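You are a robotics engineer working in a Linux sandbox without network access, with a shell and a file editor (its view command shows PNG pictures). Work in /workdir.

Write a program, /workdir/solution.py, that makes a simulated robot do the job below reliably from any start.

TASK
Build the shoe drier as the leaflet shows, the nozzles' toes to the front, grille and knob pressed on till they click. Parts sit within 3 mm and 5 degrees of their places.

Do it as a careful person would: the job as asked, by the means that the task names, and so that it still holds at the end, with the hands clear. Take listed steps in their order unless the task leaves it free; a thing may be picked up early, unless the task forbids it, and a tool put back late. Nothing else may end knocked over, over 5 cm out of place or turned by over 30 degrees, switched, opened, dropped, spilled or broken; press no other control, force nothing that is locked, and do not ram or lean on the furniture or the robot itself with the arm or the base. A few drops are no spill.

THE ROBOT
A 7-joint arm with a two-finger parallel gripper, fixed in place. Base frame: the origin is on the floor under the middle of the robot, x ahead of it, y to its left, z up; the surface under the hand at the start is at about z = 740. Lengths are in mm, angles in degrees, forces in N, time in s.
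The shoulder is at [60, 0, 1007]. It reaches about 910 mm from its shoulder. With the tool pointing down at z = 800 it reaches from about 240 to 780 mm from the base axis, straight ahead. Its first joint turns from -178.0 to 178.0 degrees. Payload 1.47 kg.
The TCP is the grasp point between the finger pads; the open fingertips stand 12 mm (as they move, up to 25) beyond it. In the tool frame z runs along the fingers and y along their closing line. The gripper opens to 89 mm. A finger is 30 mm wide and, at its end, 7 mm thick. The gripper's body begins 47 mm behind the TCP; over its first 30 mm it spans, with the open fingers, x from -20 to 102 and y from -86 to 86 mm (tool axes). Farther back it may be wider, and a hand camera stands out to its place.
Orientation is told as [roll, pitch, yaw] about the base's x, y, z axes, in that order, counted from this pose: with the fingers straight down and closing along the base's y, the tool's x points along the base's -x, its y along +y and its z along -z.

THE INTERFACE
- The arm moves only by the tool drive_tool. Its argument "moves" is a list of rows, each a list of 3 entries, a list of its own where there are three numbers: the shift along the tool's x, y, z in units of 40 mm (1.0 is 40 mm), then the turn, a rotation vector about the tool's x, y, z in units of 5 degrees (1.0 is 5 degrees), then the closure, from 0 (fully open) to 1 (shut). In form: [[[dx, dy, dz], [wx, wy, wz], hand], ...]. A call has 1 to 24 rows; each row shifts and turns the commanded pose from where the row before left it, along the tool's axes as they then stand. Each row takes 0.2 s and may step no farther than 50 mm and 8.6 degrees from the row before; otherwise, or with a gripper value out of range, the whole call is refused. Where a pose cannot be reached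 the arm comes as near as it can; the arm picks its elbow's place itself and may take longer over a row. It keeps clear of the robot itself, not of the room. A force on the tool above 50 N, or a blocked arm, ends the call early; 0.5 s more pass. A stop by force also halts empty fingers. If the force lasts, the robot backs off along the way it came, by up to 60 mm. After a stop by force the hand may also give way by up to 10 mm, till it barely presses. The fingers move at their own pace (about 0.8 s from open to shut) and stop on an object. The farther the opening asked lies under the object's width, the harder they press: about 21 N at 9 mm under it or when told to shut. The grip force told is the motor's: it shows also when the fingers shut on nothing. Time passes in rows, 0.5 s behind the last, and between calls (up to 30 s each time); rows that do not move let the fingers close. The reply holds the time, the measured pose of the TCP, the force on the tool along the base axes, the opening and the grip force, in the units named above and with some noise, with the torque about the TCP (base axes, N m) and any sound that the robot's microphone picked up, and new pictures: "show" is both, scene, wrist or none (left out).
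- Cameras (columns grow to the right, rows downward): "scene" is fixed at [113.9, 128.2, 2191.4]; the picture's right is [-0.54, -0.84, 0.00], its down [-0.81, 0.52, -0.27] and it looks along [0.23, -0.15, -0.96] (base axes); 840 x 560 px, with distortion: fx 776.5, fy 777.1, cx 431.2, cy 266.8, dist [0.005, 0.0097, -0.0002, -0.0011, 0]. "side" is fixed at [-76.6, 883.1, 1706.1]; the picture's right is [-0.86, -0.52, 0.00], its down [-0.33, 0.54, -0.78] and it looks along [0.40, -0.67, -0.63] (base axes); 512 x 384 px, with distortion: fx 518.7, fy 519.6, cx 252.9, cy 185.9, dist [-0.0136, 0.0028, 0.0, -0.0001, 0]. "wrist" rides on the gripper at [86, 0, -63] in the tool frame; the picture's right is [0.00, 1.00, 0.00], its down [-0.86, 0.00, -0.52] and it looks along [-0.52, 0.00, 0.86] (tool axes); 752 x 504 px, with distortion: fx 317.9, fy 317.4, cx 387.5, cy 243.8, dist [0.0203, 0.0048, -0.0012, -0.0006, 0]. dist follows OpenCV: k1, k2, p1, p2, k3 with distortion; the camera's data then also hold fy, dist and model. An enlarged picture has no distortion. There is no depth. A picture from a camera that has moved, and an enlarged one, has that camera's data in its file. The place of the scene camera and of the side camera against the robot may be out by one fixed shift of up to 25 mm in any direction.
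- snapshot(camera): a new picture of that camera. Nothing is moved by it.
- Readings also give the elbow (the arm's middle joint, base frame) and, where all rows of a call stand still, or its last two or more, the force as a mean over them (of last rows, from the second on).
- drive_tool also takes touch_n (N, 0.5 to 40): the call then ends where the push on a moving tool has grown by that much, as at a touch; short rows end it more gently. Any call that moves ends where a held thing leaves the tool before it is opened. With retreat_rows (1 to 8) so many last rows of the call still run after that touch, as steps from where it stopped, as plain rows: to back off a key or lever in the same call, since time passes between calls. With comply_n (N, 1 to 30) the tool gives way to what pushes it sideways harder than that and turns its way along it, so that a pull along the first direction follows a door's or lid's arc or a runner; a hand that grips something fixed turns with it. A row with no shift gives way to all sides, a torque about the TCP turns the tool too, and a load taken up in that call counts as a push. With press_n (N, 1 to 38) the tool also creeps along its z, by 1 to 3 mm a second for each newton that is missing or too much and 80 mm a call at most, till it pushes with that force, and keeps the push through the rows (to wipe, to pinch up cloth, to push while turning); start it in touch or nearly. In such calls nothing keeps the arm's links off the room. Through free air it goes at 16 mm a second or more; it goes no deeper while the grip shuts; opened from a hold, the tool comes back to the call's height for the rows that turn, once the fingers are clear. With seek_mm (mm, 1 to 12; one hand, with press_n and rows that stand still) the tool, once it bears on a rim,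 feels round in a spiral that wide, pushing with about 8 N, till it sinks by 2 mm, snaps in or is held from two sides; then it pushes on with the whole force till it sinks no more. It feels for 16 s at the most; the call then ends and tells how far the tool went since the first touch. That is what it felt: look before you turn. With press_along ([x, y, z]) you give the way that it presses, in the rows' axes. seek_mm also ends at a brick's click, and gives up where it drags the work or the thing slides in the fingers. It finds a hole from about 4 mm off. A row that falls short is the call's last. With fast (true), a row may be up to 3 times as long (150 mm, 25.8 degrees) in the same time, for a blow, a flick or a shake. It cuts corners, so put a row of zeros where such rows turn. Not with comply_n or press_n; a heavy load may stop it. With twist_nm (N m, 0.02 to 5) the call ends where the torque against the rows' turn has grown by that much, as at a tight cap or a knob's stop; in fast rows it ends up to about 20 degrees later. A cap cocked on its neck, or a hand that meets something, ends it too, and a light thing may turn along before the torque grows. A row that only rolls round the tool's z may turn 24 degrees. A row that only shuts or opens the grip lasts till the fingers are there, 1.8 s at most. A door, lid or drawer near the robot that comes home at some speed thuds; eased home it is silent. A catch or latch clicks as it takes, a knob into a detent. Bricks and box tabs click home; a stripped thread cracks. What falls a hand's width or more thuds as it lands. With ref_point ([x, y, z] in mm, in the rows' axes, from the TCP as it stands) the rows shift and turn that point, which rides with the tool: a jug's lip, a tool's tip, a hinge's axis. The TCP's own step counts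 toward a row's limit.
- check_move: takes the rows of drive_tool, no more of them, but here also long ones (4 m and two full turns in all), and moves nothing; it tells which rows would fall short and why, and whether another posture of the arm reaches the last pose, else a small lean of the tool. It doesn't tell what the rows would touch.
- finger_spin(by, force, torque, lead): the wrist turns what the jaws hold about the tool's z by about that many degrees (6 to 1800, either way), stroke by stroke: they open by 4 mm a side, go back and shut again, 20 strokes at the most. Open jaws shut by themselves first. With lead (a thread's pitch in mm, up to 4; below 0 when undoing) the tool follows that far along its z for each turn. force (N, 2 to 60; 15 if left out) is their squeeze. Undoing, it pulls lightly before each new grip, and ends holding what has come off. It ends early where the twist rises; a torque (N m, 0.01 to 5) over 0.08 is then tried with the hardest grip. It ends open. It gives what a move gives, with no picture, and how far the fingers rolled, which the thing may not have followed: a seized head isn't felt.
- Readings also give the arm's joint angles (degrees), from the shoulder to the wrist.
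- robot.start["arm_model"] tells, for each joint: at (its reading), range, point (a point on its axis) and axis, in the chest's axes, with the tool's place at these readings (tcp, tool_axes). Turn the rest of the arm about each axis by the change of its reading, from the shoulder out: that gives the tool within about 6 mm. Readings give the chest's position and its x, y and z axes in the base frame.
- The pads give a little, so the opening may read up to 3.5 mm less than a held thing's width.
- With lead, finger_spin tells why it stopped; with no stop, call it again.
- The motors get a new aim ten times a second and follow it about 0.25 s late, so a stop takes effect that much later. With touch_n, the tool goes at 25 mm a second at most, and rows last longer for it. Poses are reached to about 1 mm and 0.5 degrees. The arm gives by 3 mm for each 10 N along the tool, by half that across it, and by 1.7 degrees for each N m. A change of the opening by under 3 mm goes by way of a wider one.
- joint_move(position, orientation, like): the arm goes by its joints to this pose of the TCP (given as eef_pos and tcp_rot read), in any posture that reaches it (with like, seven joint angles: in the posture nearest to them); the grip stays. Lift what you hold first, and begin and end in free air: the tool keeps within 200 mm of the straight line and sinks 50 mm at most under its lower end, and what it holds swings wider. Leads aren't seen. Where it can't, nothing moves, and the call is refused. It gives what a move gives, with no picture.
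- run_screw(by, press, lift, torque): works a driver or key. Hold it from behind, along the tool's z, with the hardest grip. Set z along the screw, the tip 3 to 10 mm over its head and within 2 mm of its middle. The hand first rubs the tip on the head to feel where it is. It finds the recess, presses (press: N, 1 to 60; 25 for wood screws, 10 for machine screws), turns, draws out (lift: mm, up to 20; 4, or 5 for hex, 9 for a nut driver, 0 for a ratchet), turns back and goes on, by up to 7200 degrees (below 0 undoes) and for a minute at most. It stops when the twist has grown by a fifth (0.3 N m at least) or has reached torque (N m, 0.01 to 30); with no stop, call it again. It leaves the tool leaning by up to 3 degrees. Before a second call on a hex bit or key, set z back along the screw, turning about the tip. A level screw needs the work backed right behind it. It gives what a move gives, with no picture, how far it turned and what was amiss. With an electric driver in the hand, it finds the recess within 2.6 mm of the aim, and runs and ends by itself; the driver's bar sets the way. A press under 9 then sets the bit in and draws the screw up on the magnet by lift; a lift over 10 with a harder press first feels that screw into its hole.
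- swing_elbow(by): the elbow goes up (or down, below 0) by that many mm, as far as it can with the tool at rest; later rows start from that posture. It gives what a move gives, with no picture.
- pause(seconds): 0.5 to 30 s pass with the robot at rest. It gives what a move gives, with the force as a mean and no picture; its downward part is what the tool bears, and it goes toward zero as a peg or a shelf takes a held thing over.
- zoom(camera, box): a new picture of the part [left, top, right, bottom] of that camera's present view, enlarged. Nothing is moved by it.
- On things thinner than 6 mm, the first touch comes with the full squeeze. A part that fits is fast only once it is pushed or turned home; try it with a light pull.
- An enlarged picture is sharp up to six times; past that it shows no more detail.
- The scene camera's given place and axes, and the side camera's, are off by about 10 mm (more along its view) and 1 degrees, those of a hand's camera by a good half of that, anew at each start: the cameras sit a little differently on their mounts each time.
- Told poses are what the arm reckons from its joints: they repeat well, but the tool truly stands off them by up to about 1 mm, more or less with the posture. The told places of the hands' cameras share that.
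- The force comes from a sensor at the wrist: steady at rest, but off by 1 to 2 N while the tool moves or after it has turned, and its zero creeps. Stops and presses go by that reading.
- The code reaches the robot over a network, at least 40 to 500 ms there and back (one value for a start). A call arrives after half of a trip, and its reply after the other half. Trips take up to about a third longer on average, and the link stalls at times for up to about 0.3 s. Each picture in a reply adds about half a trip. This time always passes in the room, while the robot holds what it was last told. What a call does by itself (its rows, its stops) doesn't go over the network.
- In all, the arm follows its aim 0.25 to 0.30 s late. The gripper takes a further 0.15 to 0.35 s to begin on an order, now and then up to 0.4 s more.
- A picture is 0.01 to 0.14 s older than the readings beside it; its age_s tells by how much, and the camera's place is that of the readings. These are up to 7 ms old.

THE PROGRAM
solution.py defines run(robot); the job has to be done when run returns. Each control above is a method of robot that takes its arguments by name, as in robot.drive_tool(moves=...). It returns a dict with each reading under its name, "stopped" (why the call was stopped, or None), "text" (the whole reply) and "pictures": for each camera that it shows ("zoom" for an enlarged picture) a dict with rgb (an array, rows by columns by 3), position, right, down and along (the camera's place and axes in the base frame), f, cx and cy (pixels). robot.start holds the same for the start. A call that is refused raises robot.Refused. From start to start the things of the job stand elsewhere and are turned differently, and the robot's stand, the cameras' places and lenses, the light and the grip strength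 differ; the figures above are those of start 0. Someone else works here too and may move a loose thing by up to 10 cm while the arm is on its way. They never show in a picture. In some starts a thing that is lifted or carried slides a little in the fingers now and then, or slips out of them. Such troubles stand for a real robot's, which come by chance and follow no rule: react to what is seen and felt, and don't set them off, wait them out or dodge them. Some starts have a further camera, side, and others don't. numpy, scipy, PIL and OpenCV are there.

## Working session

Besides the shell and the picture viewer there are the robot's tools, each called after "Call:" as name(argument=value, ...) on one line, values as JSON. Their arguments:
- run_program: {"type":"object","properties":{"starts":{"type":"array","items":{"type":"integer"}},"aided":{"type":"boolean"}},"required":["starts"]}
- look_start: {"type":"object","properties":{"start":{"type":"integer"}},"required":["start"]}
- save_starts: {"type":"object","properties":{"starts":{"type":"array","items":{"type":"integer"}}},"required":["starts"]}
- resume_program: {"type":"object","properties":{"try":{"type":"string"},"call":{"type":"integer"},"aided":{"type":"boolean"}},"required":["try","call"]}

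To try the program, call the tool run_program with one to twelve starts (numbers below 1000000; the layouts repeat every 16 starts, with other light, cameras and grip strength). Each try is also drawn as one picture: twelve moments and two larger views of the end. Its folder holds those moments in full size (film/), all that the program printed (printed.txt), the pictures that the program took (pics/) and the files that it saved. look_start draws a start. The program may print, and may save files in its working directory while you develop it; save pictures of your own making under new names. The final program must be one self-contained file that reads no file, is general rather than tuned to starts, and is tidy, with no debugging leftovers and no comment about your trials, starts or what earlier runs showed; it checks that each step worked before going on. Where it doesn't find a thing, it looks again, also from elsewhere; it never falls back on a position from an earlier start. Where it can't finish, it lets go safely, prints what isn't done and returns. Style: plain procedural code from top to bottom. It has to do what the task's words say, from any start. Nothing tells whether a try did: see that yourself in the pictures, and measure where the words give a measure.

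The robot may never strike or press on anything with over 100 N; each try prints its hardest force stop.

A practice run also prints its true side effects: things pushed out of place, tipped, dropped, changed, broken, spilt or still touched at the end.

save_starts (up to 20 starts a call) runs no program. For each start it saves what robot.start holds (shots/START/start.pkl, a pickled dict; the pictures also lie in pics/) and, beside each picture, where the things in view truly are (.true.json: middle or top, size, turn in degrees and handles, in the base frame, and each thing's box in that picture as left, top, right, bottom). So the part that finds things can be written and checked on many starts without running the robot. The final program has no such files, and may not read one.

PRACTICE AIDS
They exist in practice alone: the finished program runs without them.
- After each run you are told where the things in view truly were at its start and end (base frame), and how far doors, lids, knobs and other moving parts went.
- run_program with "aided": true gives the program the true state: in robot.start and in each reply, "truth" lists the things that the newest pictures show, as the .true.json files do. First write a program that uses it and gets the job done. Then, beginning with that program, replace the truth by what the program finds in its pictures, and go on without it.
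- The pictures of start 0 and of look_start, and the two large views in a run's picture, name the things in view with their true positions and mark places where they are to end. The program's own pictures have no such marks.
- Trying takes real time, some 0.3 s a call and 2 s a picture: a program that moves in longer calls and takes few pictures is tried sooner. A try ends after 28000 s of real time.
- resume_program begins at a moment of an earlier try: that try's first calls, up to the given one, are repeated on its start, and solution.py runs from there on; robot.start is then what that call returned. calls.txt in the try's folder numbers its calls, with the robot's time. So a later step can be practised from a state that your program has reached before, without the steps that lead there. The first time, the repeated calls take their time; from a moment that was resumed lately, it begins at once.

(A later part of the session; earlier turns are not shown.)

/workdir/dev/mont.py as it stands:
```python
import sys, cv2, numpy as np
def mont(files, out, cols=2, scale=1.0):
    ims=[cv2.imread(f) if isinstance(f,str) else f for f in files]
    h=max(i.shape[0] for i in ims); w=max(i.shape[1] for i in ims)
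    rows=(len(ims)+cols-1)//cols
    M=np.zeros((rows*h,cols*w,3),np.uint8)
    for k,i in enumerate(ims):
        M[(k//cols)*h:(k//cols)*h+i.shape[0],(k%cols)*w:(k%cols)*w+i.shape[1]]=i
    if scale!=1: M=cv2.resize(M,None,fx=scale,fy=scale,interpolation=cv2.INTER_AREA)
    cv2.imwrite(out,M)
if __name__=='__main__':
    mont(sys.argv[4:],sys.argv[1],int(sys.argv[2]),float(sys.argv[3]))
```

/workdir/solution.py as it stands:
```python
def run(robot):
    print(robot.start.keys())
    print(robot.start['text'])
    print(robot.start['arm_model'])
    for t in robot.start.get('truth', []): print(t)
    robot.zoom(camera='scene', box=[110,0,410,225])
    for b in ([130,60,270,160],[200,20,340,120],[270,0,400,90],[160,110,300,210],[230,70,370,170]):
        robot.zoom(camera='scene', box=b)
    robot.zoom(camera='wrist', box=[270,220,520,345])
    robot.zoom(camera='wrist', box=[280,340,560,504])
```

View /workdir/v/a.png

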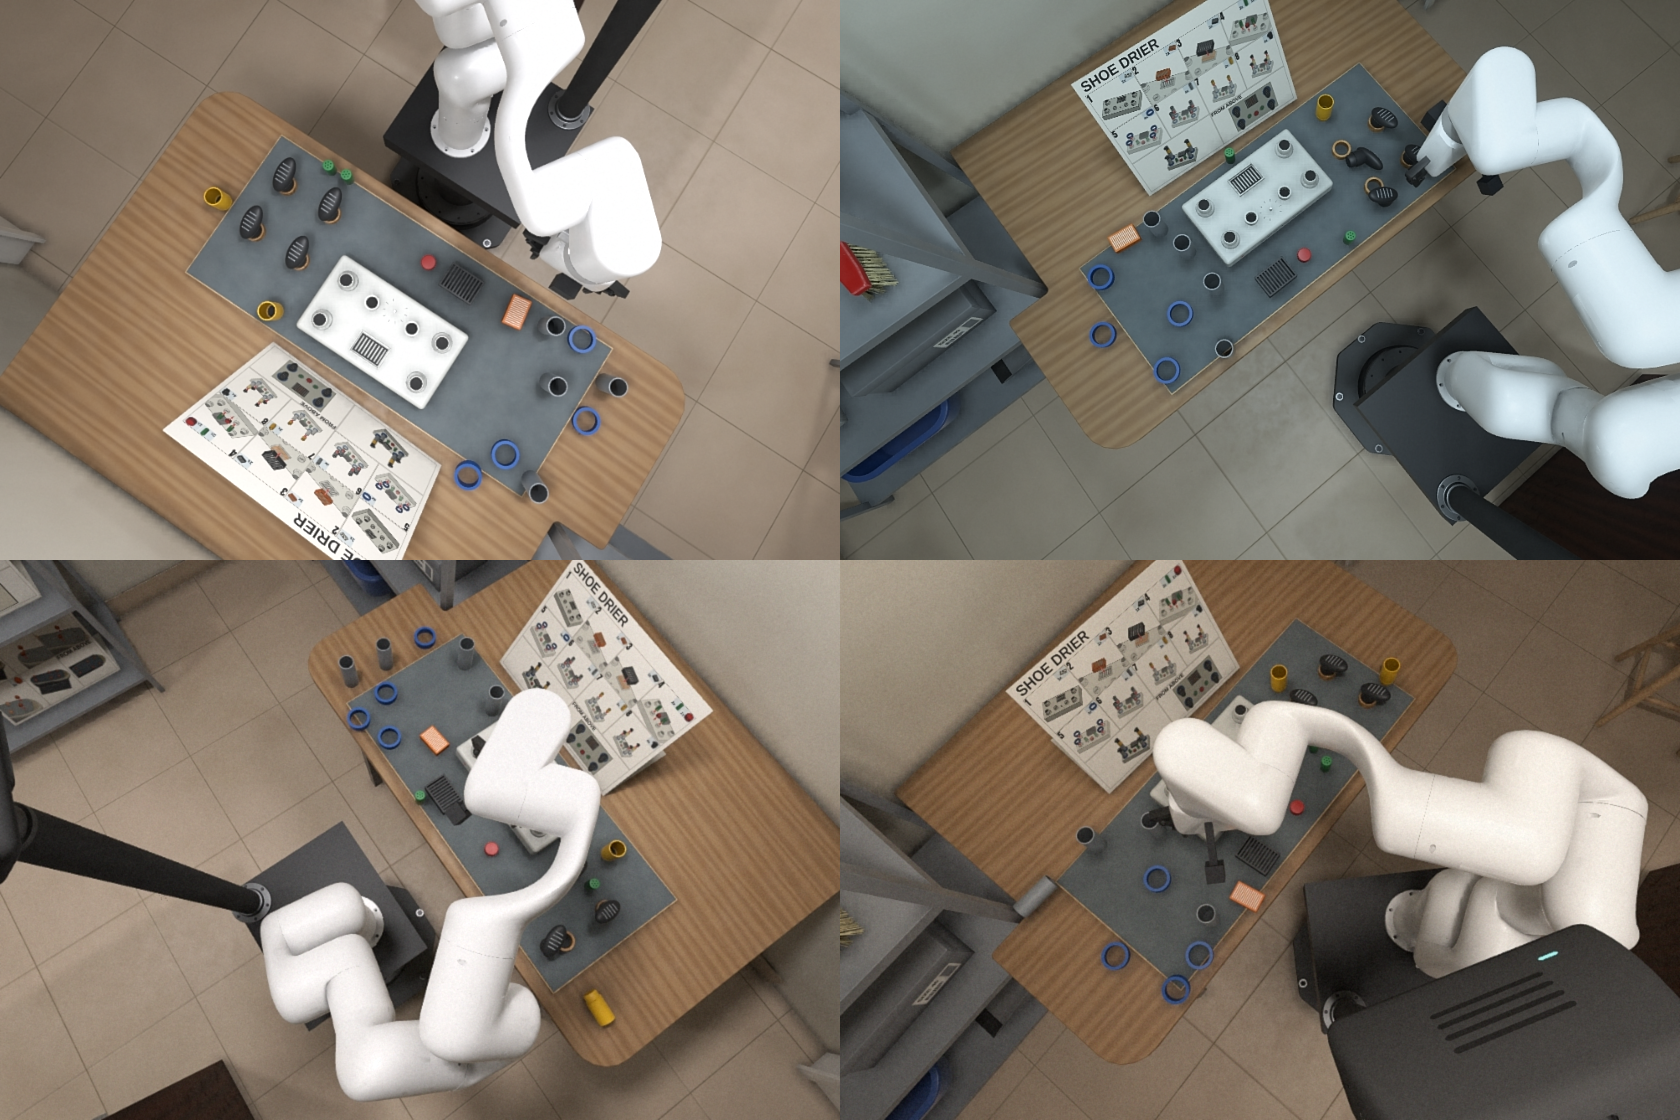

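View /workdir/v/b.png

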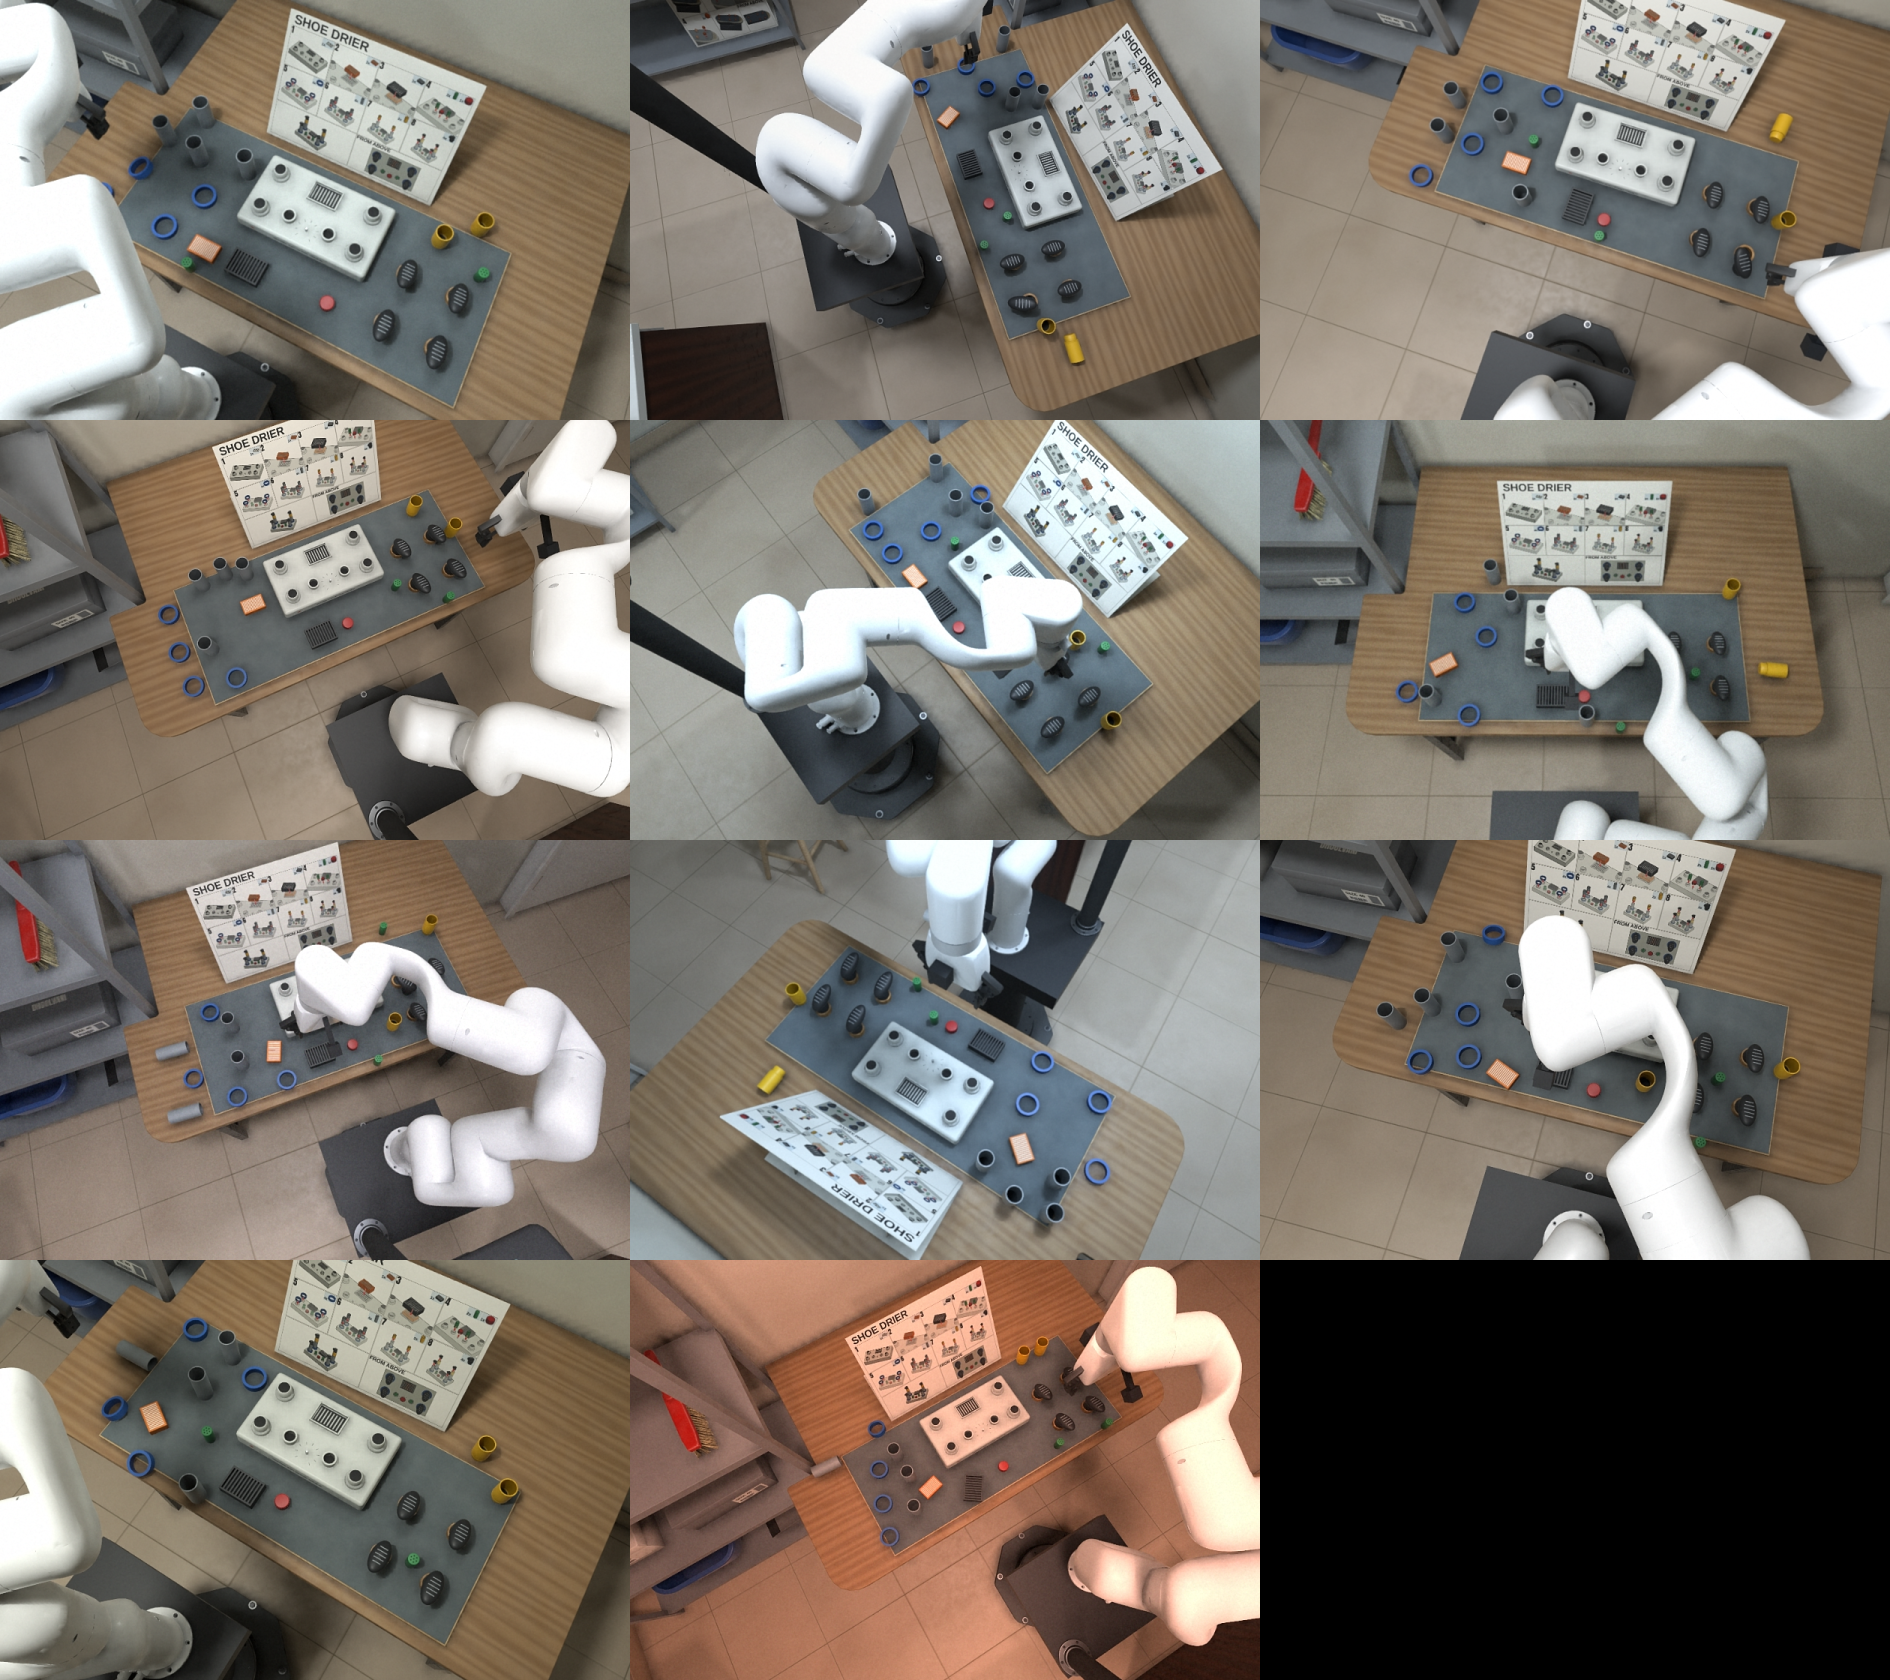

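Call:
save_starts(starts=[16,17,18,19,20,23,31,32,34,36,39,47,50,1000,1001,1002,1003,1004,1005,1006])

```text
shots/16: start.pkl, pics/000_scene.true.json, pics/000_wrist.true.json, pics/000_side.true.json
shots/17: start.pkl, pics/000_scene.true.json, pics/000_wrist.true.json, pics/000_side.true.json
shots/18: start.pkl, pics/000_scene.true.json, pics/000_wrist.true.json, pics/000_side.true.json
shots/19: start.pkl, pics/000_scene.true.json, pics/000_wrist.true.json, pics/000_side.true.json
shots/20: start.pkl, pics/000_scene.true.json, pics/000_wrist.true.json, pics/000_side.true.json
shots/23: start.pkl, pics/000_scene.true.json, pics/000_wrist.true.json, pics/000_side.true.json
shots/31: start.pkl, pics/000_scene.true.json, pics/000_wrist.true.json, pics/000_side.true.json
shots/32: start.pkl, pics/000_scene.true.json, pics/000_wrist.true.json, pics/000_side.true.json
shots/34: start.pkl, pics/000_scene.true.json, pics/000_wrist.true.json, pics/000_side.true.json
shots/36: start.pkl, pics/000_scene.true.json, pics/000_wrist.true.json, pics/000_side.true.json
shots/39: start.pkl, pics/000_scene.true.json, pics/000_wrist.true.json, pics/000_side.true.json
shots/47: start.pkl, pics/000_scene.true.json, pics/000_wrist.true.json, pics/000_side.true.json
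shots/50: start.pkl, pics/000_scene.true.json, pics/000_wrist.true.json, pics/000_side.true.json
shots/1000: start.pkl, pics/000_scene.true.json, pics/000_wrist.true.json, pics/000_side.true.json
shots/1001: start.pkl, pics/000_scene.true.json, pics/000_wrist.true.json, pics/000_side.true.json
shots/1002: start.pkl, pics/000_scene.true.json, pics/000_wrist.true.json, pics/000_side.true.json
shots/1003: start.pkl, pics/000_scene.true.json, pics/000_wrist.true.json, pics/000_side.true.json
shots/1004: start.pkl, pics/000_scene.true.json, pics/000_wrist.true.json, pics/000_side.true.json
shots/1005: start.pkl, pics/000_scene.true.json, pics/000_wrist.true.json, pics/000_side.true.json
shots/1006: start.pkl, pics/000_scene.true.json, pics/000_wrist.true.json, pics/000_side.true.json
```

```bash
cd /workdir; python3 - <<'EOF'
import json,pickle,glob
for s in [16, 17, 18, 19, 20, 23, 31, 32, 34, 36, 39, 47, 50, 1000, 1001, 1002, 1003, 1004, 1005, 1006]:
    d=pickle.load(open(f'shots/{s}/start.pkl','rb'))
    th={}
    for f in glob.glob(f'shots/{s}/pics/*.true.json'):
        for t in json.load(open(f))['things']:
            th[(t['name'],tuple(t['centre']))]=t
    w=d['pictures']['wrist']
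    print(s,s%16,d['eef_pos'],d['joint angles'],list(d['pictures']), w['rgb'].shape, w['f'], d['pictures']['scene']['rgb'].shape,d['pictures']['scene']['position'])
    if s in (16,18,20,34): print('   ','; '.join(f"{k[0].split()[0]} {[int(x) for x in k[1]]}"+(f" y{t['yaw']:.0f}" if 'nozz' in k[0] else '')+(f" T{t['tilt']}" if t['tilt'] else '') for k,t in sorted(th.items())))
print({k:v for k,v in w.items() if k!='rgb'})
EOF
python3 dev/mont.py v/b.png 4 0.6 shots/{16,17,18,19,20,23,31,32,34,36,39,47,50,1000,1001,1002,1003,1004,1005,1006}/pics/000_wrist.png
```

```text
16 0 [450.5, 243.9, 1099.2] [31.7, -3.2, 0.3, 98.8, 0.0, 84.4, -148.0] ['scene', 'wrist', 'side'] (504, 752, 3) 317.9 (560, 840, 3) [ 177.2 -105.  1850.9]
    air [417, 244, 792]; air [505, 394, 782]; air [575, 411, 757] T90; air [602, 203, 792]; charcoal [358, -288, 762]; charcoal [456, -102, 772]; drip [418, 317, 758]; drip [522, 177, 758]; drip [666, 383, 753] T12; drip [733, 285, 756] T19; nozzle [450, -385, 784] y-90; nozzle [450, -275, 784] y-90; nozzle [565, -385, 784] y-90; nozzle [565, -275, 784] y-90; riser [440, -483, 772]; riser [710, -290, 782]
17 1 [417.0, 291.8, 1106.9] [38.5, -2.9, 0.7, 97.2, 0.0, 85.7, -140.8] ['scene', 'wrist', 'side'] (504, 752, 3) 317.9 (560, 840, 3) [ 248.1  149.6 2186.3]
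18 2 [379.3, 265.3, 1079.4] [43.1, -12.4, -3.0, 111.6, -0.7, 80.8, -139.7] ['scene', 'wrist', 'side'] (504, 752, 3) 317.9 (560, 840, 3) [ 343.9  329.1 1832.1]
    air [429, 359, 792]; air [552, 296, 792]; air [655, 296, 792]; air [735, 315, 792]; charcoal [454, 0, 772]; charcoal [769, 89, 772]; drip [474, 485, 758]; drip [553, 392, 758]; drip [622, 550, 748]; drip [725, 480, 758]; nozzle [479, -113, 783] y152; nozzle [500, -235, 784] y-90; nozzle [572, -143, 769] y153 T92; nozzle [615, -235, 784] y-90; riser [458, -303, 782]; riser [722, -149, 782]
19 3 [449.2, -146.7, 1048.4] [-44.2, -13.3, 20.9, 116.5, 4.8, 75.9, 155.0] ['scene', 'wrist', 'side'] (504, 752, 3) 317.9 (560, 840, 3) [ 222.8  336.8 1839. ]
20 4 [113.8, 424.1, 1019.1] [82.5, -9.7, 0.3, 118.7, 0.0, 70.9, -97.3] ['scene', 'wrist', 'side'] (504, 752, 3) 317.9 (560, 840, 3) [ 320.   -77.3 1830.4]
    air [112, 415, 792]; air [197, 766, 758] T90; air [292, 639, 792]; air [308, 511, 792]; charcoal [410, 139, 772]; charcoal [457, 158, 772]; drip [-18, 494, 755] T15; drip [41, 443, 758]; drip [59, 611, 748]; drip [204, 518, 758]; nozzle [477, 88, 784] y-45; nozzle [555, 11, 784] y-45; nozzle [559, 170, 784] y-45; nozzle [636, 92, 784] y-45; riser [609, -32, 782]; riser [619, 216, 782]
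23 7 [523.9, 43.0, 1044.5] [98.2, -27.5, -77.2, 105.8, -27.2, 81.8, -153.3] ['scene', 'wrist', 'side'] (504, 752, 3) 317.9 (560, 840, 3) [ 255.3 -109.8 1836.7]
31 15 [310.2, 315.9, 1057.5] [50.7, -14.8, 0.8, 117.5, 0.2, 77.3, -128.7] ['scene', 'wrist', 'side'] (504, 752, 3) 317.9 (560, 840, 3) [ 289.4 -137.3 1794.5]
32 0 [449.4, -166.6, 1054.2] [-44.8, -11.6, 19.5, 114.2, 3.9, 76.8, 153.4] ['scene', 'wrist', 'side'] (504, 752, 3) 317.9 (560, 840, 3) [ 233.7  263.5 1824.5]
34 2 [449.5, 110.1, 1014.4] [57.9, -18.0, -37.4, 123.5, -11.4, 71.4, -154.4] ['scene', 'wrist', 'side'] (504, 752, 3) 317.9 (560, 840, 3) [   9.   239.5 2111.9]
    air [429, 359, 792]; air [552, 296, 792]; air [655, 296, 792]; air [735, 315, 792]; charcoal [454, 0, 772]; charcoal [769, 89, 772]; drip [474, 485, 758]; drip [553, 392, 758]; drip [622, 550, 748]; drip [725, 480, 758]; nozzle [479, -113, 783] y152; nozzle [500, -235, 784] y-90; nozzle [572, -143, 769] y153 T92; nozzle [615, -235, 784] y-90; riser [458, -303, 782]; riser [722, -149, 782]
36 4 [209.8, 487.7, 1014.7] [72.6, 6.3, 0.4, 101.5, 0.0, 72.2, -107.0] ['scene', 'wrist', 'side'] (504, 752, 3) 317.9 (560, 840, 3) [ 531.6   40.  1838. ]
39 7 [384.8, -257.2, 1090.5] [-35.8, -12.4, -2.2, 109.8, -0.5, 82.6, 142.0] ['scene', 'wrist', 'side'] (504, 752, 3) 317.9 (560, 840, 3) [ 342.6  133.6 1879.7]
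47 15 [379.7, 264.8, 1062.6] [43.1, -12.5, -3.1, 114.4, -0.7, 78.1, -139.8] ['scene', 'wrist', 'side'] (504, 752, 3) 317.9 (560, 840, 3) [ 326.  -196.8 1781.5]
50 2 [384.0, -75.1, 1056.3] [-34.7, -30.1, 16.7, 128.9, 8.4, 80.3, 158.4] ['scene', 'wrist', 'side'] (504, 752, 3) 317.9 (560, 840, 3) [ 328.8  380.8 1816.1]
1000 8 [468.8, -255.3, 1023.8] [-28.7, 0.7, -3.3, 106.7, 0.0, 72.6, 148.0] ['scene', 'wrist', 'side'] (504, 752, 3) 317.9 (560, 840, 3) [ 159.1  316.8 1778.4]
1001 9 [455.4, 60.4, 1059.0] [86.4, -38.0, -57.5, 115.8, -31.4, 87.4, -143.0] ['scene', 'wrist', 'side'] (504, 752, 3) 317.9 (560, 840, 3) [ 625.3  272.2 1787.1]
1002 10 [472.2, -189.0, 1026.5] [-27.2, -4.8, 2.5, 112.5, 0.2, 72.3, 155.1] ['scene', 'wrist', 'side'] (504, 752, 3) 317.9 (560, 840, 3) [ 203.   223.  1812.8]
1003 11 [428.3, 11.6, 1106.0] [78.7, -42.7, -49.9, 112.5, -31.5, 97.1, -146.6] ['scene', 'wrist', 'side'] (504, 752, 3) 317.9 (560, 840, 3) [  60.4  399.8 2168.5]
1004 12 [457.2, -70.7, 1025.8] [-39.3, -16.2, 25.9, 122.2, 7.3, 72.6, 163.5] ['scene', 'wrist', 'side'] (504, 752, 3) 317.9 (560, 840, 3) [ 5.7850e+02 -9.0000e-01  2.1903e+03]
1005 13 [387.4, -157.3, 1056.9] [-34.5, -22.8, 7.2, 124.3, 2.8, 78.3, 151.6] ['scene', 'wrist', 'side'] (504, 752, 3) 317.9 (560, 840, 3) [ 203.9  359.2 1772.6]
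1006 14 [459.1, -46.5, 1081.0] [77.8, -42.4, -58.1, 111.2, -35.2, 93.8, -154.7] ['scene', 'wrist', 'side'] (504, 752, 3) 317.9 (560, 840, 3) [  79.6 -221.  2144.3]
{'position': array([ 372.6,  -47. , 1144.2]), 'right': array([ 4.0e-04,  1.0e+00, -3.9e-03]), 'down': array([0.8563, 0.0016, 0.5164]), 'along': array([ 0.5164, -0.0036, -0.8563]), 'f': 317.9, 'cx': 387.5, 'cy': 243.8, 'fy': 317.4, 'dist': array([ 0.0203,  0.0048, -0.0012, -0.0006,  0.    ]), 'model': 'radial', 'age_s': 0.114}
```

View /workdir/v/b.png

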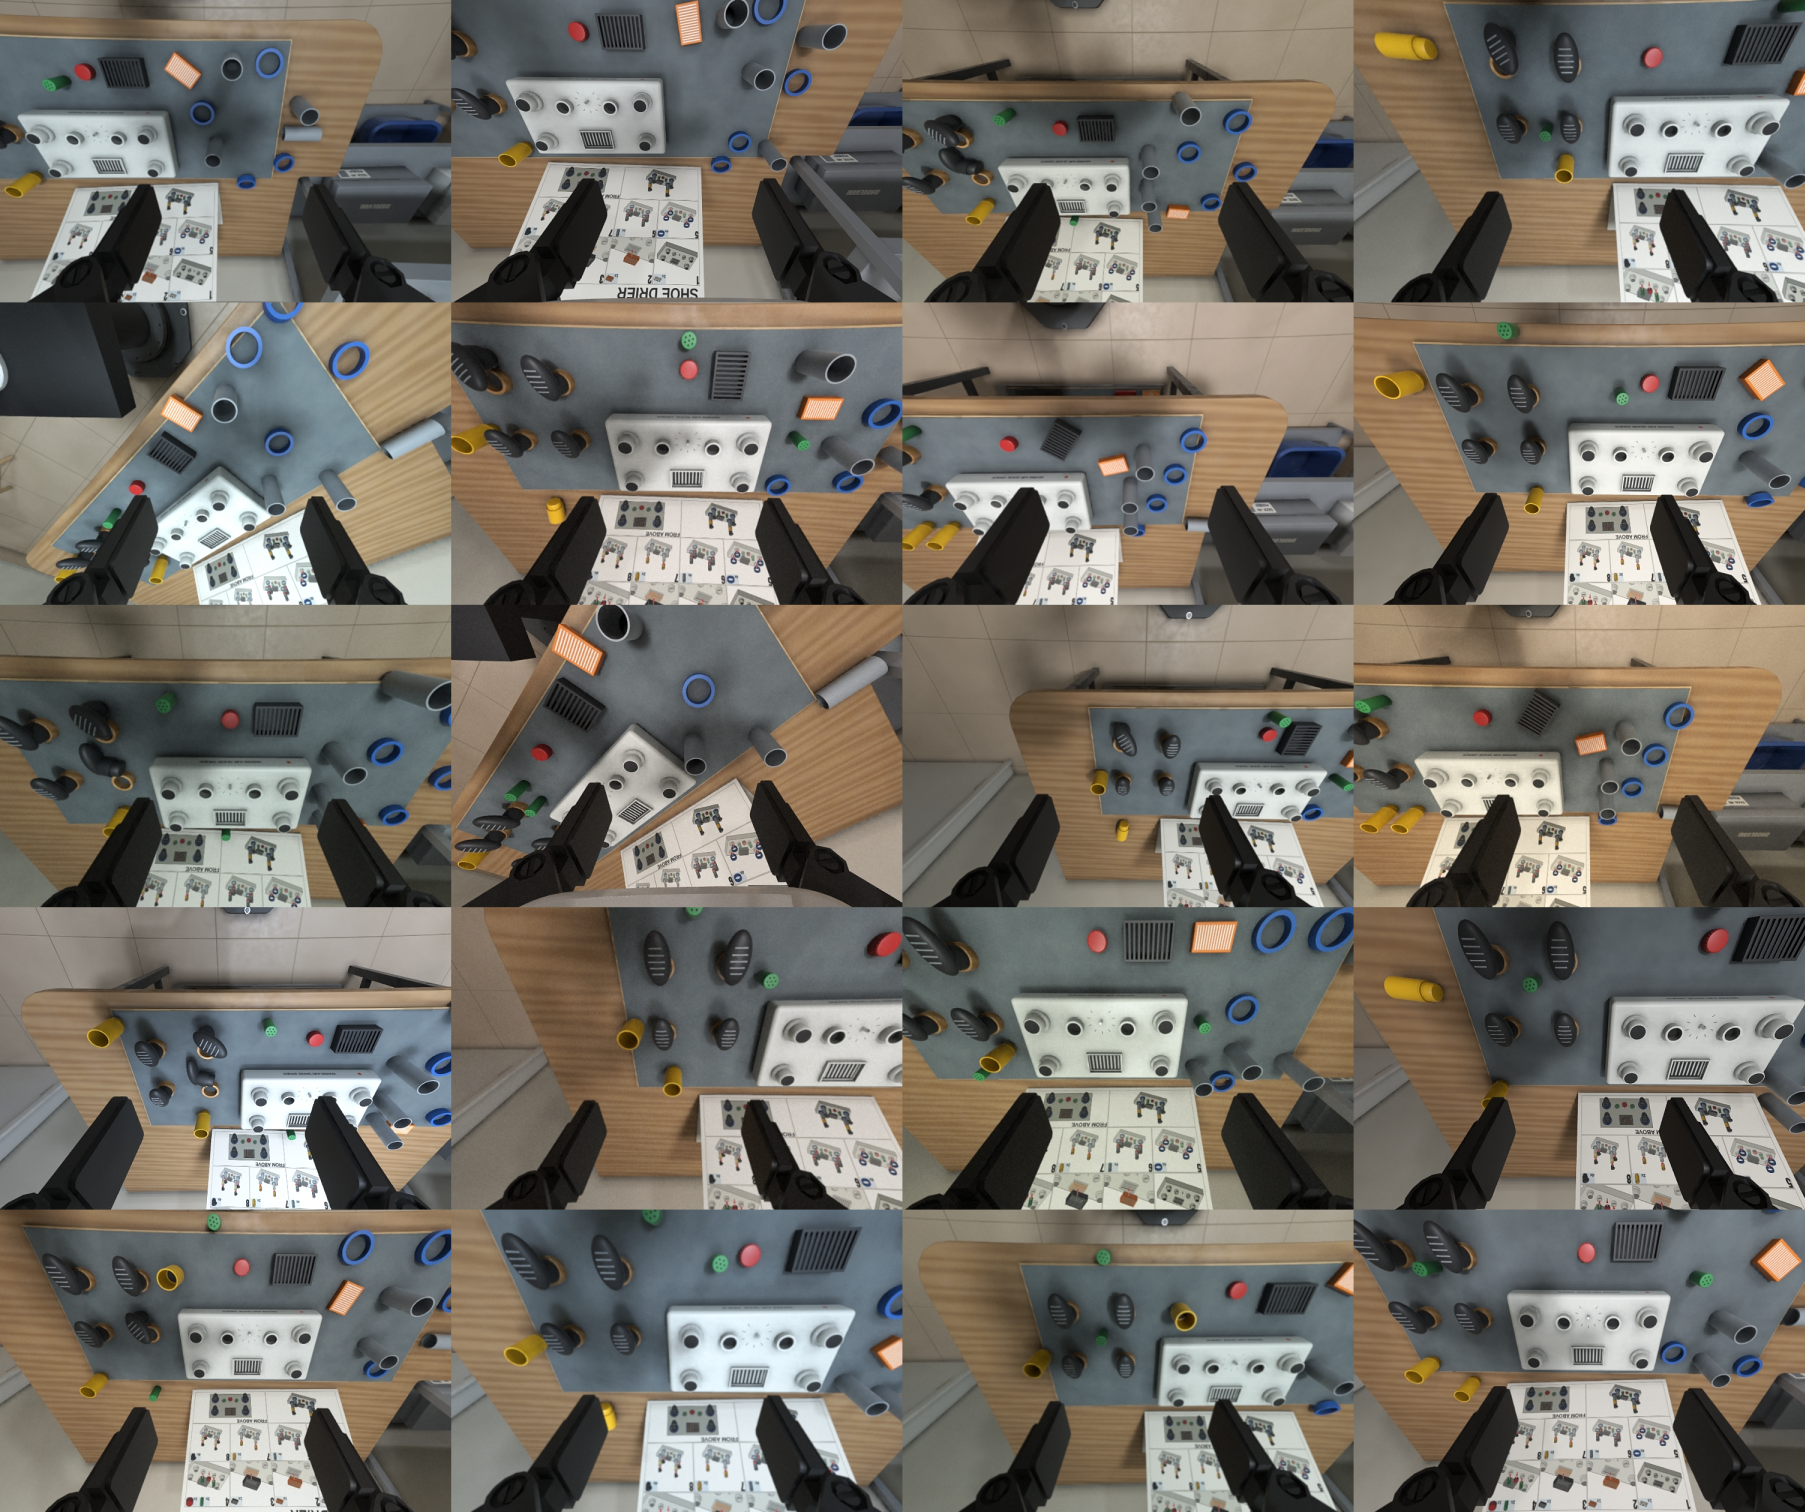

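```bash
cd /workdir; cat > dev/xlib.py <<'EOF'
import numpy as np, cv2
from scipy.spatial.transform import Rotation as Rot
np.set_printoptions(precision=2, suppress=True, linewidth=160)
DOWN = np.diag([-1., 1., -1.])
def pose(R, p):
    T = np.eye(4); T[:3,:3] = R; T[:3,3] = p; return T
def rot(axis, deg):
    return Rot.from_euler(axis, deg, degrees=True).as_matrix()
def pose_of(r):
    return pose(rot('xyz', r['tcp_rot']) @ DOWN, r['eef_pos'])
def rpy(T):
    return Rot.from_matrix(T[:3,:3] @ DOWN).as_euler('xyz', degrees=True)
S = {}
def rows_to(A, B, hand, mm=40., deg=8.):
    w = Rot.from_matrix(A[:3,:3].T @ B[:3,:3]).as_rotvec(degrees=True)
    d = B[:3,3] - A[:3,3]
    n = max(1, int(np.ceil(max(np.linalg.norm(d)/mm, np.linalg.norm(w)/deg))))
    rows = []; R = A[:3,:3]
    for i in range(n):
        rows.append([(R.T @ d / n / 40).tolist(), (w/n/5).tolist(), hand])
        R = R @ Rot.from_rotvec(w/n, degrees=True).as_matrix()
    return rows
def go(robot, Ts, hand=0., mm=40., deg=8., **kw):
    if not isinstance(Ts, list): Ts=[Ts]
    A = pose_of(S['r']); rows = []
    for B in Ts:
        rows += rows_to(A, B, hand, mm, deg); A = B
    for i in range(0, len(rows), 24):
        S['r'] = robot.drive_tool(moves=rows[i:i+24], **kw)
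        if S['r']['stopped']: print('STOP', S['r']['stopped']); break
    M = pose_of(S['r'])
    print('go', B[:3,3], 'err', M[:3,3]-B[:3,3], Rot.from_matrix(M[:3,:3].T@B[:3,:3]).as_rotvec(degrees=True), S['r']['joint angles'], 'F', S['r']['force'], 't', S['r']['time'])
    return S['r']
CAM = pose(np.array([[0,1,0],[-0.8564,0,-0.5164],[-0.5164,0,0.8564]]).T, [86,0,-63])
def view(target, dist, yaw, tilt=0., off=0.):
    """tool yaw; tilt>0 makes the camera look more straight down"""
    R = rot('z', yaw) @ DOWN @ rot('y', tilt)
    Rc = R @ CAM[:3,:3]
    d = Rc @ np.array([0, np.sin(np.radians(off)), np.cos(np.radians(off))])
    c = np.array(target, float) - d*dist
    return pose(R, c - R @ CAM[:3,3])
def zoom_at(robot, P, half):
    C = pose_of(S['r']) @ CAM
    q = C[:3,:3].T @ (np.array(P,float) - C[:3,3])
    u, v = 387.5 + 317.9*q[0]/q[2], 243.8 + 317.4*q[1]/q[2]
    h = min(250,max(42, 317.9*half/q[2])); w = h*752/504
    u = min(max(u,w),752-w); v=min(max(v,h),504-h)
    return robot.zoom(camera='wrist', box=[int(u-w), int(v-h), int(u+w), int(v+h)])
def home(robot, p=(450,0,1080), yaw=180):
    a = np.degrees(np.arctan2(p[1], p[0]-60))
    S['r'] = robot.joint_move(position=list(p), orientation=[0,0,yaw], like=[a,-10,0,110,0,80,(a+180-yaw+180)%360-180])
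    print(S['r']['text'])
EOF
cat > dev/e1.py <<'EOF'
def run(robot):
    S['r'] = robot.start
    home(robot)
    print({k:v for k,v in S['r'].items() if k not in ('pictures','truth','text')})
    B = [660, 90, 790]
    for yaw, tilt, dist in ((180,31,330),(180,10,280),(120,10,280),(60,10,280),(20,0,280),(120,31,330),(240,10,280),(300,10,280),(340,0,280),(270,31,330)):
        T = view(B, dist, yaw, tilt)
        r = go(robot, T, show='wrist')
        z = zoom_at(robot, B, 130)
    print(r['text']); print(z['text']); print({k:v for k,v in z['pictures']['zoom'].items() if k!='rgb'})
    go(robot, view([900,90,860], 330, 340, -10))
    zoom_at(robot, [900,90,860], 170)
    zoom_at(robot, [930,-50,900], 70)
    zoom_at(robot, [930,90,900], 70)
    zoom_at(robot, [830,0,780], 70)
    zoom_at(robot, [830,190,780], 70)
    go(robot, view([550,0,790], 300, 270, 10))
    for yaw, tilt in ((270,0),(180,0),(90,0),(20,0),(90,31)):
        go(robot, view([545,-130,770], 220, yaw, tilt))
        zoom_at(robot, [572,-143,769], 55)
        zoom_at(robot, [479,-113,783], 55)
        zoom_at(robot, [615,-235,783], 55)
    for yaw, tilt in ((90,31),(90,-15),(180,-15),(270,-15)):
        go(robot, view([490,130,760], 200, yaw, tilt), show='wrist')
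        zoom_at(robot, [490,130,760], 70)
EOF
cat dev/xlib.py dev/e1.py > solution.py
```

```text
(no output)
```

Call:
run_program(starts=[18])

```text
start 18: the program ran to its end; ended at 62 s after 56 calls; force stops 0; side effects: none; picture: runs/004_start18/film.png
truly, at the start (base frame, mm): drip collar middle [474.0, 485.0, 758.0], turned -168.0 degrees; air tube middle [735.0, 315.0, 792.0], turned -158.0 degrees; nozzle middle [479.0, -113.0, 783.0], turned 152.0 degrees; drip collar middle [622.0, 550.0, 748.0], turned -143.0 degrees; air tube middle [552.0, 296.0, 792.0], turned 80.0 degrees; nozzle middle [500.0, -235.0, 784.0], turned -90.0 degrees; drip collar middle [725.0, 480.0, 758.0], turned -115.0 degrees; air tube middle [655.0, 296.0, 792.0], turned -91.0 degrees; riser tube middle [722.0, -149.0, 782.0], turned -21.0 degrees; nozzle middle [572.0, -143.0, 769.0], turned 153.0 degrees; drip collar middle [553.0, 392.0, 758.0], turned 160.0 degrees; air tube middle [429.0, 359.0, 792.0], turned 158.0 degrees; riser tube middle [458.0, -303.0, 782.0], turned -57.0 degrees; nozzle middle [615.0, -235.0, 784.0], turned -90.0 degrees; charcoal cartridge middle [769.0, 89.0, 772.0], turned -95.0 degrees; charcoal cartridge middle [454.0, 0.0, 772.0], turned -33.0 degrees
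truly, at the end (base frame, mm): drip collar middle [474.0, 485.0, 758.0], turned -168.0 degrees; air tube middle [735.0, 315.0, 792.0], turned -158.0 degrees; nozzle middle [479.0, -113.0, 783.0], turned 152.0 degrees; drip collar middle [622.0, 550.0, 748.0], turned -143.0 degrees; air tube middle [552.0, 296.0, 792.0], turned 80.0 degrees; nozzle middle [500.0, -235.0, 784.0], turned -90.0 degrees; drip collar middle [725.0, 480.0, 758.0], turned -115.0 degrees; air tube middle [655.0, 296.0, 792.0], turned -91.0 degrees; riser tube middle [722.0, -149.0, 782.0], turned -21.0 degrees; nozzle middle [572.0, -143.0, 769.0], turned 153.0 degrees; drip collar middle [553.0, 392.0, 758.0], turned 160.0 degrees; air tube middle [429.0, 359.0, 792.0], turned 158.0 degrees; riser tube middle [458.0, -303.0, 782.0], turned -57.0 degrees; nozzle middle [615.0, -235.0, 784.0], turned -90.0 degrees; charcoal cartridge middle [769.0, 89.0, 772.0], turned -95.0 degrees; charcoal cartridge middle [454.0, 0.0, 772.0], turned -33.0 degrees
 [0.1, -0.1, -0.2] t 24.6
go [604.94 110.04 966.79] err [-0.04  0.66 -0.39] [-0.2 -0.1 -0.2] [-9.6, 18.2, 24.7, 95.5, -8.2, 68.3, -142.8] F [0.4, -0.2, -0.3] t 26.7
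go [ 660.     49.25 1021.72] err [-0.7  -0.75 -0.12] [-0.  -0.1  0. ] [-19.9, 27.4, 17.8, 77.3, 23.3, 79.6, -98.7] F [-0.5, -0.4, 0.0] t 29.6
time: 29.6
eef_pos: [659.3, 48.5, 1021.6]
tcp_rot: [0.0, 31.1, -90.0]
force: [-0.5, -0.4, 0.0]
torque: [0.0, -0.01, -0.02]
width: 88.8
gripper_force: 0.1
joint angles: [-19.9, 27.4, 17.8, 77.3, 23.3, 79.6, -98.7]
elbow: [233.9, -45.9, 1244.2]
joints allow a turn about the tool's z of: [280.0, -80.0]
chest position: [0.1, 0.2, 1007.1]
chest axes: [[1.0, 0.0, 0.0], [0.0, 1.0, 0.0], [0.0, 0.0, 1.0]]
2.02 times; it has an f, cx and cy of its own
{'position': array([ 658.8,   90.3, 1120.8]), 'right': array([ 1.,  0., -0.]), 'down': array([ 0., -1.,  0.]), 'along': array([-0., -0., -1.]), 'f': 641.3, 'cx': 374.5, 'cy': 253.0, 'age_s': 0.017}
go [ 786.05  131.48 1061.62] err [-65.05 -41.38 -20.62] [  6.8  -17.89 -35.54] [-0.4, 56.5, 16.6, 20.6, -1.3, 102.5, -116.6] F [-0.1, -0.2, 0.0] t 31.7
go [550.    34.2  992.94] err [-1.1  -0.5   0.16] [-0.17 -0.1  -0.2 ] [-15.1, 3.1, 15.0, 109.5, 10.0, 68.0, -93.8] F [0.0, 0.1, 0.3] t 34.9
go [ 545.   -102.39  895.41] err [ 1.1   0.49 -0.91] [0.  0.  0.2] [-19.9, 9.8, 8.4, 117.6, -1.8, 52.7, -100.7] F [0.2, -0.3, -0.2] t 36.7
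go [ 572.61 -130.    895.41] err [-0.21  0.    0.49] [-0.1 -0.  -0.1] [-13.0, 15.3, -1.4, 109.7, 0.6, 55.1, -14.6] F [-0.2, -0.3, 0.2] t 40.5
go [ 545.   -157.61  895.41] err [-0.2  -0.19  1.19] [-0.2 -0.1  0.1] [-6.2, 12.0, -12.5, 114.4, 3.1, 53.7, 69.6] F [-0.7, -0.7, 0.0] t 44.1
go [ 519.06 -139.44  895.41] err [0.34 0.24 0.19] [-0.2  0.1 -0.1] [0.6, 6.9, -17.9, 121.5, 2.5, 51.8, 141.4] F [-0.4, -0.5, -0.2] t 47.2
go [545.   -89.07 891.71] err [0.4  0.37 0.09] [ 0.2  -0.    0.17] [11.7, 11.1, -10.8, 119.9, -35.8, 55.8, 113.3] F [-0.8, -0.3, -0.2] t 50.5
go [490.   170.96 861.71] err [-0.2  -0.86  0.29] [0.1 0.  0. ] [30.6, 18.7, 3.0, 112.1, -28.1, 70.1, 138.2] F [0.0, -0.6, 0.0] t 53.2
go [490.    85.28 860.12] err [ 0.1   0.52 -0.62] [0.18 0.1  0.29] [8.6, 2.7, -3.1, 133.9, 22.0, 44.3, 79.3] F [-0.1, -0.1, -0.4] t 55.3
go [534.72 130.   860.12] err [-0.02 -0.2   0.98] [-0.23 -0.2  -0.1 ] [9.3, 21.9, 5.0, 104.6, 2.1, 67.9, 13.2] F [-0.4, -0.3, -0.1] t 58.8
go [490.   174.72 860.12] err [-0.4  -0.52 -0.82] [-0.27  0.1   0.1 ] [11.8, 12.5, 16.6, 120.0, -20.0, 57.1, -49.6] F [-0.2, -0.4, -0.1] t 62.1
```

```bash
cd /workdir; ls runs; cat runs/*start18/printed.txt; ls runs/*start18/pics | grep png | tr '\n' ' '
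```

```text
002_start0
004_start18
time: 3.5
eef_pos: [449.9, 0.0, 1079.8]
tcp_rot: [-0.1, 0.0, 179.9]
force: [0.1, -0.3, -0.1]
torque: [0.01, 0.06, 0.03]
width: 88.8
gripper_force: 0.0
joint angles: [0.9, -17.1, -0.8, 116.0, -0.2, 81.2, 0.3]
elbow: [24.0, -1.0, 1301.9]
chest position: [0.1, 0.2, 1007.1]
chest axes: [[1.0, 0.0, 0.0], [0.0, 1.0, 0.0], [0.0, 0.0, 1.0]]
{'stopped': None, 'time': 3.5, 'eef_pos': [449.9, 0.0, 1079.8], 'tcp_rot': [-0.1, 0.0, 179.9], 'force': [0.1, -0.3, -0.1], 'torque': [0.01, 0.06, 0.03], 'width': 88.8, 'gripper_force': 0.0, 'joint angles': [0.9, -17.1, -0.8, 116.0, -0.2, 81.2, 0.3], 'elbow': [24.0, -1.0, 1301.9], 'chest position': [0.1, 0.2, 1007.1], 'chest axes': [[1.0, 0.0, 0.0], [0.0, 1.0, 0.0], [0.0, 0.0, 1.0]]}
go [ 619.25   90.   1021.72] err [-0.45  0.2   0.18] [-0.15  0.    0.26] [3.2, -2.3, 6.9, 122.6, -9.9, 29.4, 17.2] F [-0.5, -0.1, 0.3] t 5.5
go [687.    90.   974.28] err [ 0.2  -0.1  -0.58] [ 0.12 -0.1  -0.1 ] [3.2, 24.4, 6.9, 86.4, -5.2, 59.4, 11.5] F [-0.2, -0.3, -0.3] t 7.2
go [673.5   66.62 974.28] err [ 0.1  -0.42  0.12] [ 0.32  0.   -0.1 ] [13.1, 26.4, -4.7, 81.8, -7.9, 68.8, 71.7] F [-0.4, -0.5, -0.5] t 9.7
go [646.5   66.62 974.28] err [-0.3   0.38  0.02] [ 0.04 -0.2  -0.2 ] [19.2, 30.3, -13.5, 74.6, -1.3, 82.0, 127.5] F [-0.3, -0.2, -0.5] t 12.3
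go [604.94  69.96 966.79] err [-0.34 -0.36  0.31] [0.3 0.5 0.3] [23.2, 15.5, -18.2, 98.3, 5.7, 66.6, 163.1] F [-0.1, -0.2, 0.0] t 14.4
go [ 639.62  125.29 1021.72] err [0.58 0.41 0.08] [ 0.2 -0.1 -0. ] [30.0, 18.8, -8.3, 89.4, -30.0, 70.3, 92.3] F [-0.3, -0.6, -0.3] t 17.9
go [673.5  113.38 974.28] err [-0.1   0.42  0.22] [-0.14 -0.2   0.2 ] [0.1, 25.5, 9.8, 84.1, 4.2, 64.5, -53.1] F [-0.6, -0.1, 0.5] t 22.0
go [646.5  113.38 974.28] err [ 0.7  -0.68  0.02] [-0.02  0.2   0.1 ] [-6.6, 29.8, 19.4, 76.9, -0.2, 78.0, -109.4] F [0.1, -0.1, -0.2] t 24.6
go [604.94 110.04 966.79] err [-0.04  0.66 -0.39] [-0.2 -0.1 -0.2] [-9.6, 18.2, 24.7, 95.5, -8.2, 68.3, -142.8] F [0.4, -0.2, -0.3] t 26.7
go [ 660.     49.25 1021.72] err [-0.7  -0.75 -0.12] [-0.  -0.1  0. ] [-19.9, 27.4, 17.8, 77.3, 23.3, 79.6, -98.7] F [-0.5, -0.4, 0.0] t 29.6
time: 29.6
eef_pos: [659.3, 48.5, 1021.6]
tcp_rot: [0.0, 31.1, -90.0]
force: [-0.5, -0.4, 0.0]
torque: [0.0, -0.01, -0.02]
width: 88.8
gripper_force: 0.1
joint angles: [-19.9, 27.4, 17.8, 77.3, 23.3, 79.6, -98.7]
elbow: [233.9, -45.9, 1244.2]
joints allow a turn about the tool's z of: [280.0, -80.0]
chest position: [0.1, 0.2, 1007.1]
chest axes: [[1.0, 0.0, 0.0], [0.0, 1.0, 0.0], [0.0, 0.0, 1.0]]
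2.02 times; it has an f, cx and cy of its own
{'position': array([ 658.8,   90.3, 1120.8]), 'right': array([ 1.,  0., -0.]), 'down': array([ 0., -1.,  0.]), 'along': array([-0., -0., -1.]), 'f': 641.3, 'cx': 374.5, 'cy': 253.0, 'age_s': 0.017}
go [ 786.05  131.48 1061.62] err [-65.05 -41.38 -20.62] [  6.8  -17.89 -35.54] [-0.4, 56.5, 16.6, 20.6, -1.3, 102.5, -116.6] F [-0.1, -0.2, 0.0] t 31.7
go [550.    34.2  992.94] err [-1.1  -0.5   0.16] [-0.17 -0.1  -0.2 ] [-15.1, 3.1, 15.0, 109.5, 10.0, 68.0, -93.8] F [0.0, 0.1, 0.3] t 34.9
go [ 545.   -102.39  895.41] err [ 1.1   0.49 -0.91] [0.  0.  0.2] [-19.9, 9.8, 8.4, 117.6, -1.8, 52.7, -100.7] F [0.2, -0.3, -0.2] t 36.7
go [ 572.61 -130.    895.41] err [-0.21  0.    0.49] [-0.1 -0.  -0.1] [-13.0, 15.3, -1.4, 109.7, 0.6, 55.1, -14.6] F [-0.2, -0.3, 0.2] t 40.5
go [ 545.   -157.61  895.41] err [-0.2  -0.19  1.19] [-0.2 -0.1  0.1] [-6.2, 12.0, -12.5, 114.4, 3.1, 53.7, 69.6] F [-0.7, -0.7, 0.0] t 44.1
go [ 519.06 -139.44  895.41] err [0.34 0.24 0.19] [-0.2  0.1 -0.1] [0.6, 6.9, -17.9, 121.5, 2.5, 51.8, 141.4] F [-0.4, -0.5, -0.2] t 47.2
go [545.   -89.07 891.71] err [0.4  0.37 0.09] [ 0.2  -0.    0.17] [11.7, 11.1, -10.8, 119.9, -35.8, 55.8, 113.3] F [-0.8, -0.3, -0.2] t 50.5
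go [490.   170.96 861.71] err [-0.2  -0.86  0.29] [0.1 0.  0. ] [30.6, 18.7, 3.0, 112.1, -28.1, 70.1, 138.2] F [0.0, -0.6, 0.0] t 53.2
go [490.    85.28 860.12] err [ 0.1   0.52 -0.62] [0.18 0.1  0.29] [8.6, 2.7, -3.1, 133.9, 22.0, 44.3, 79.3] F [-0.1, -0.1, -0.4] t 55.3
go [534.72 130.   860.12] err [-0.02 -0.2   0.98] [-0.23 -0.2  -0.1 ] [9.3, 21.9, 5.0, 104.6, 2.1, 67.9, 13.2] F [-0.4, -0.3, -0.1] t 58.8
go [490.   174.72 860.12] err [-0.4  -0.52 -0.82] [-0.27  0.1   0.1 ] [11.8, 12.5, 16.6, 120.0, -20.0, 57.1, -49.6] F [-0.2, -0.4, -0.1] t 62.1
000_scene.png 000_side.png 000_wrist.png 002_wrist.png 004_zoom.png 005_wrist.png 006_zoom.png 007_wrist.png 008_zoom.png 009_wrist.png 011_zoom.png 012_wrist.png 013_zoom.png 014_wrist.png 016_zoom.png 017_wrist.png 018_zoom.png 019_wrist.png 021_zoom.png 022_wrist.png 023_zoom.png 024_wrist.png 026_zoom.png 028_zoom.png 029_zoom.png 030_zoom.png 031_zoom.png 032_zoom.png 036_zoom.png 037_zoom.png 038_zoom.png 041_zoom.png 042_zoom.png 043_zoom.png 045_zoom.png 046_zoom.png 047_zoom.png 050_zoom.png 051_zoom.png 052_zoom.png 054_zoom.png 055_zoom.png 056_zoom.png 057_wrist.png 059_zoom.png 060_wrist.png 061_zoom.png 062_wrist.png 064_zoom.png 065_wrist.png 066_zoom.png 
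```

```bash
cd /workdir; P=runs/004_start18/pics; python3 dev/mont.py v/a.png 2 1 $P/{004,008,011,026}_zoom.png; python3 dev/mont.py v/b.png 2 1 $P/{029,030,031,032}_zoom.png;  python3 dev/mont.py v/c.png 3 0.7 $P/{036,037,038,041,042,043,045,046,047,054,055,056}_zoom.png; python3 dev/mont.py v/d.png 2 1 $P/{059,061,064,066}_zoom.png
```

```text
(no output)
```

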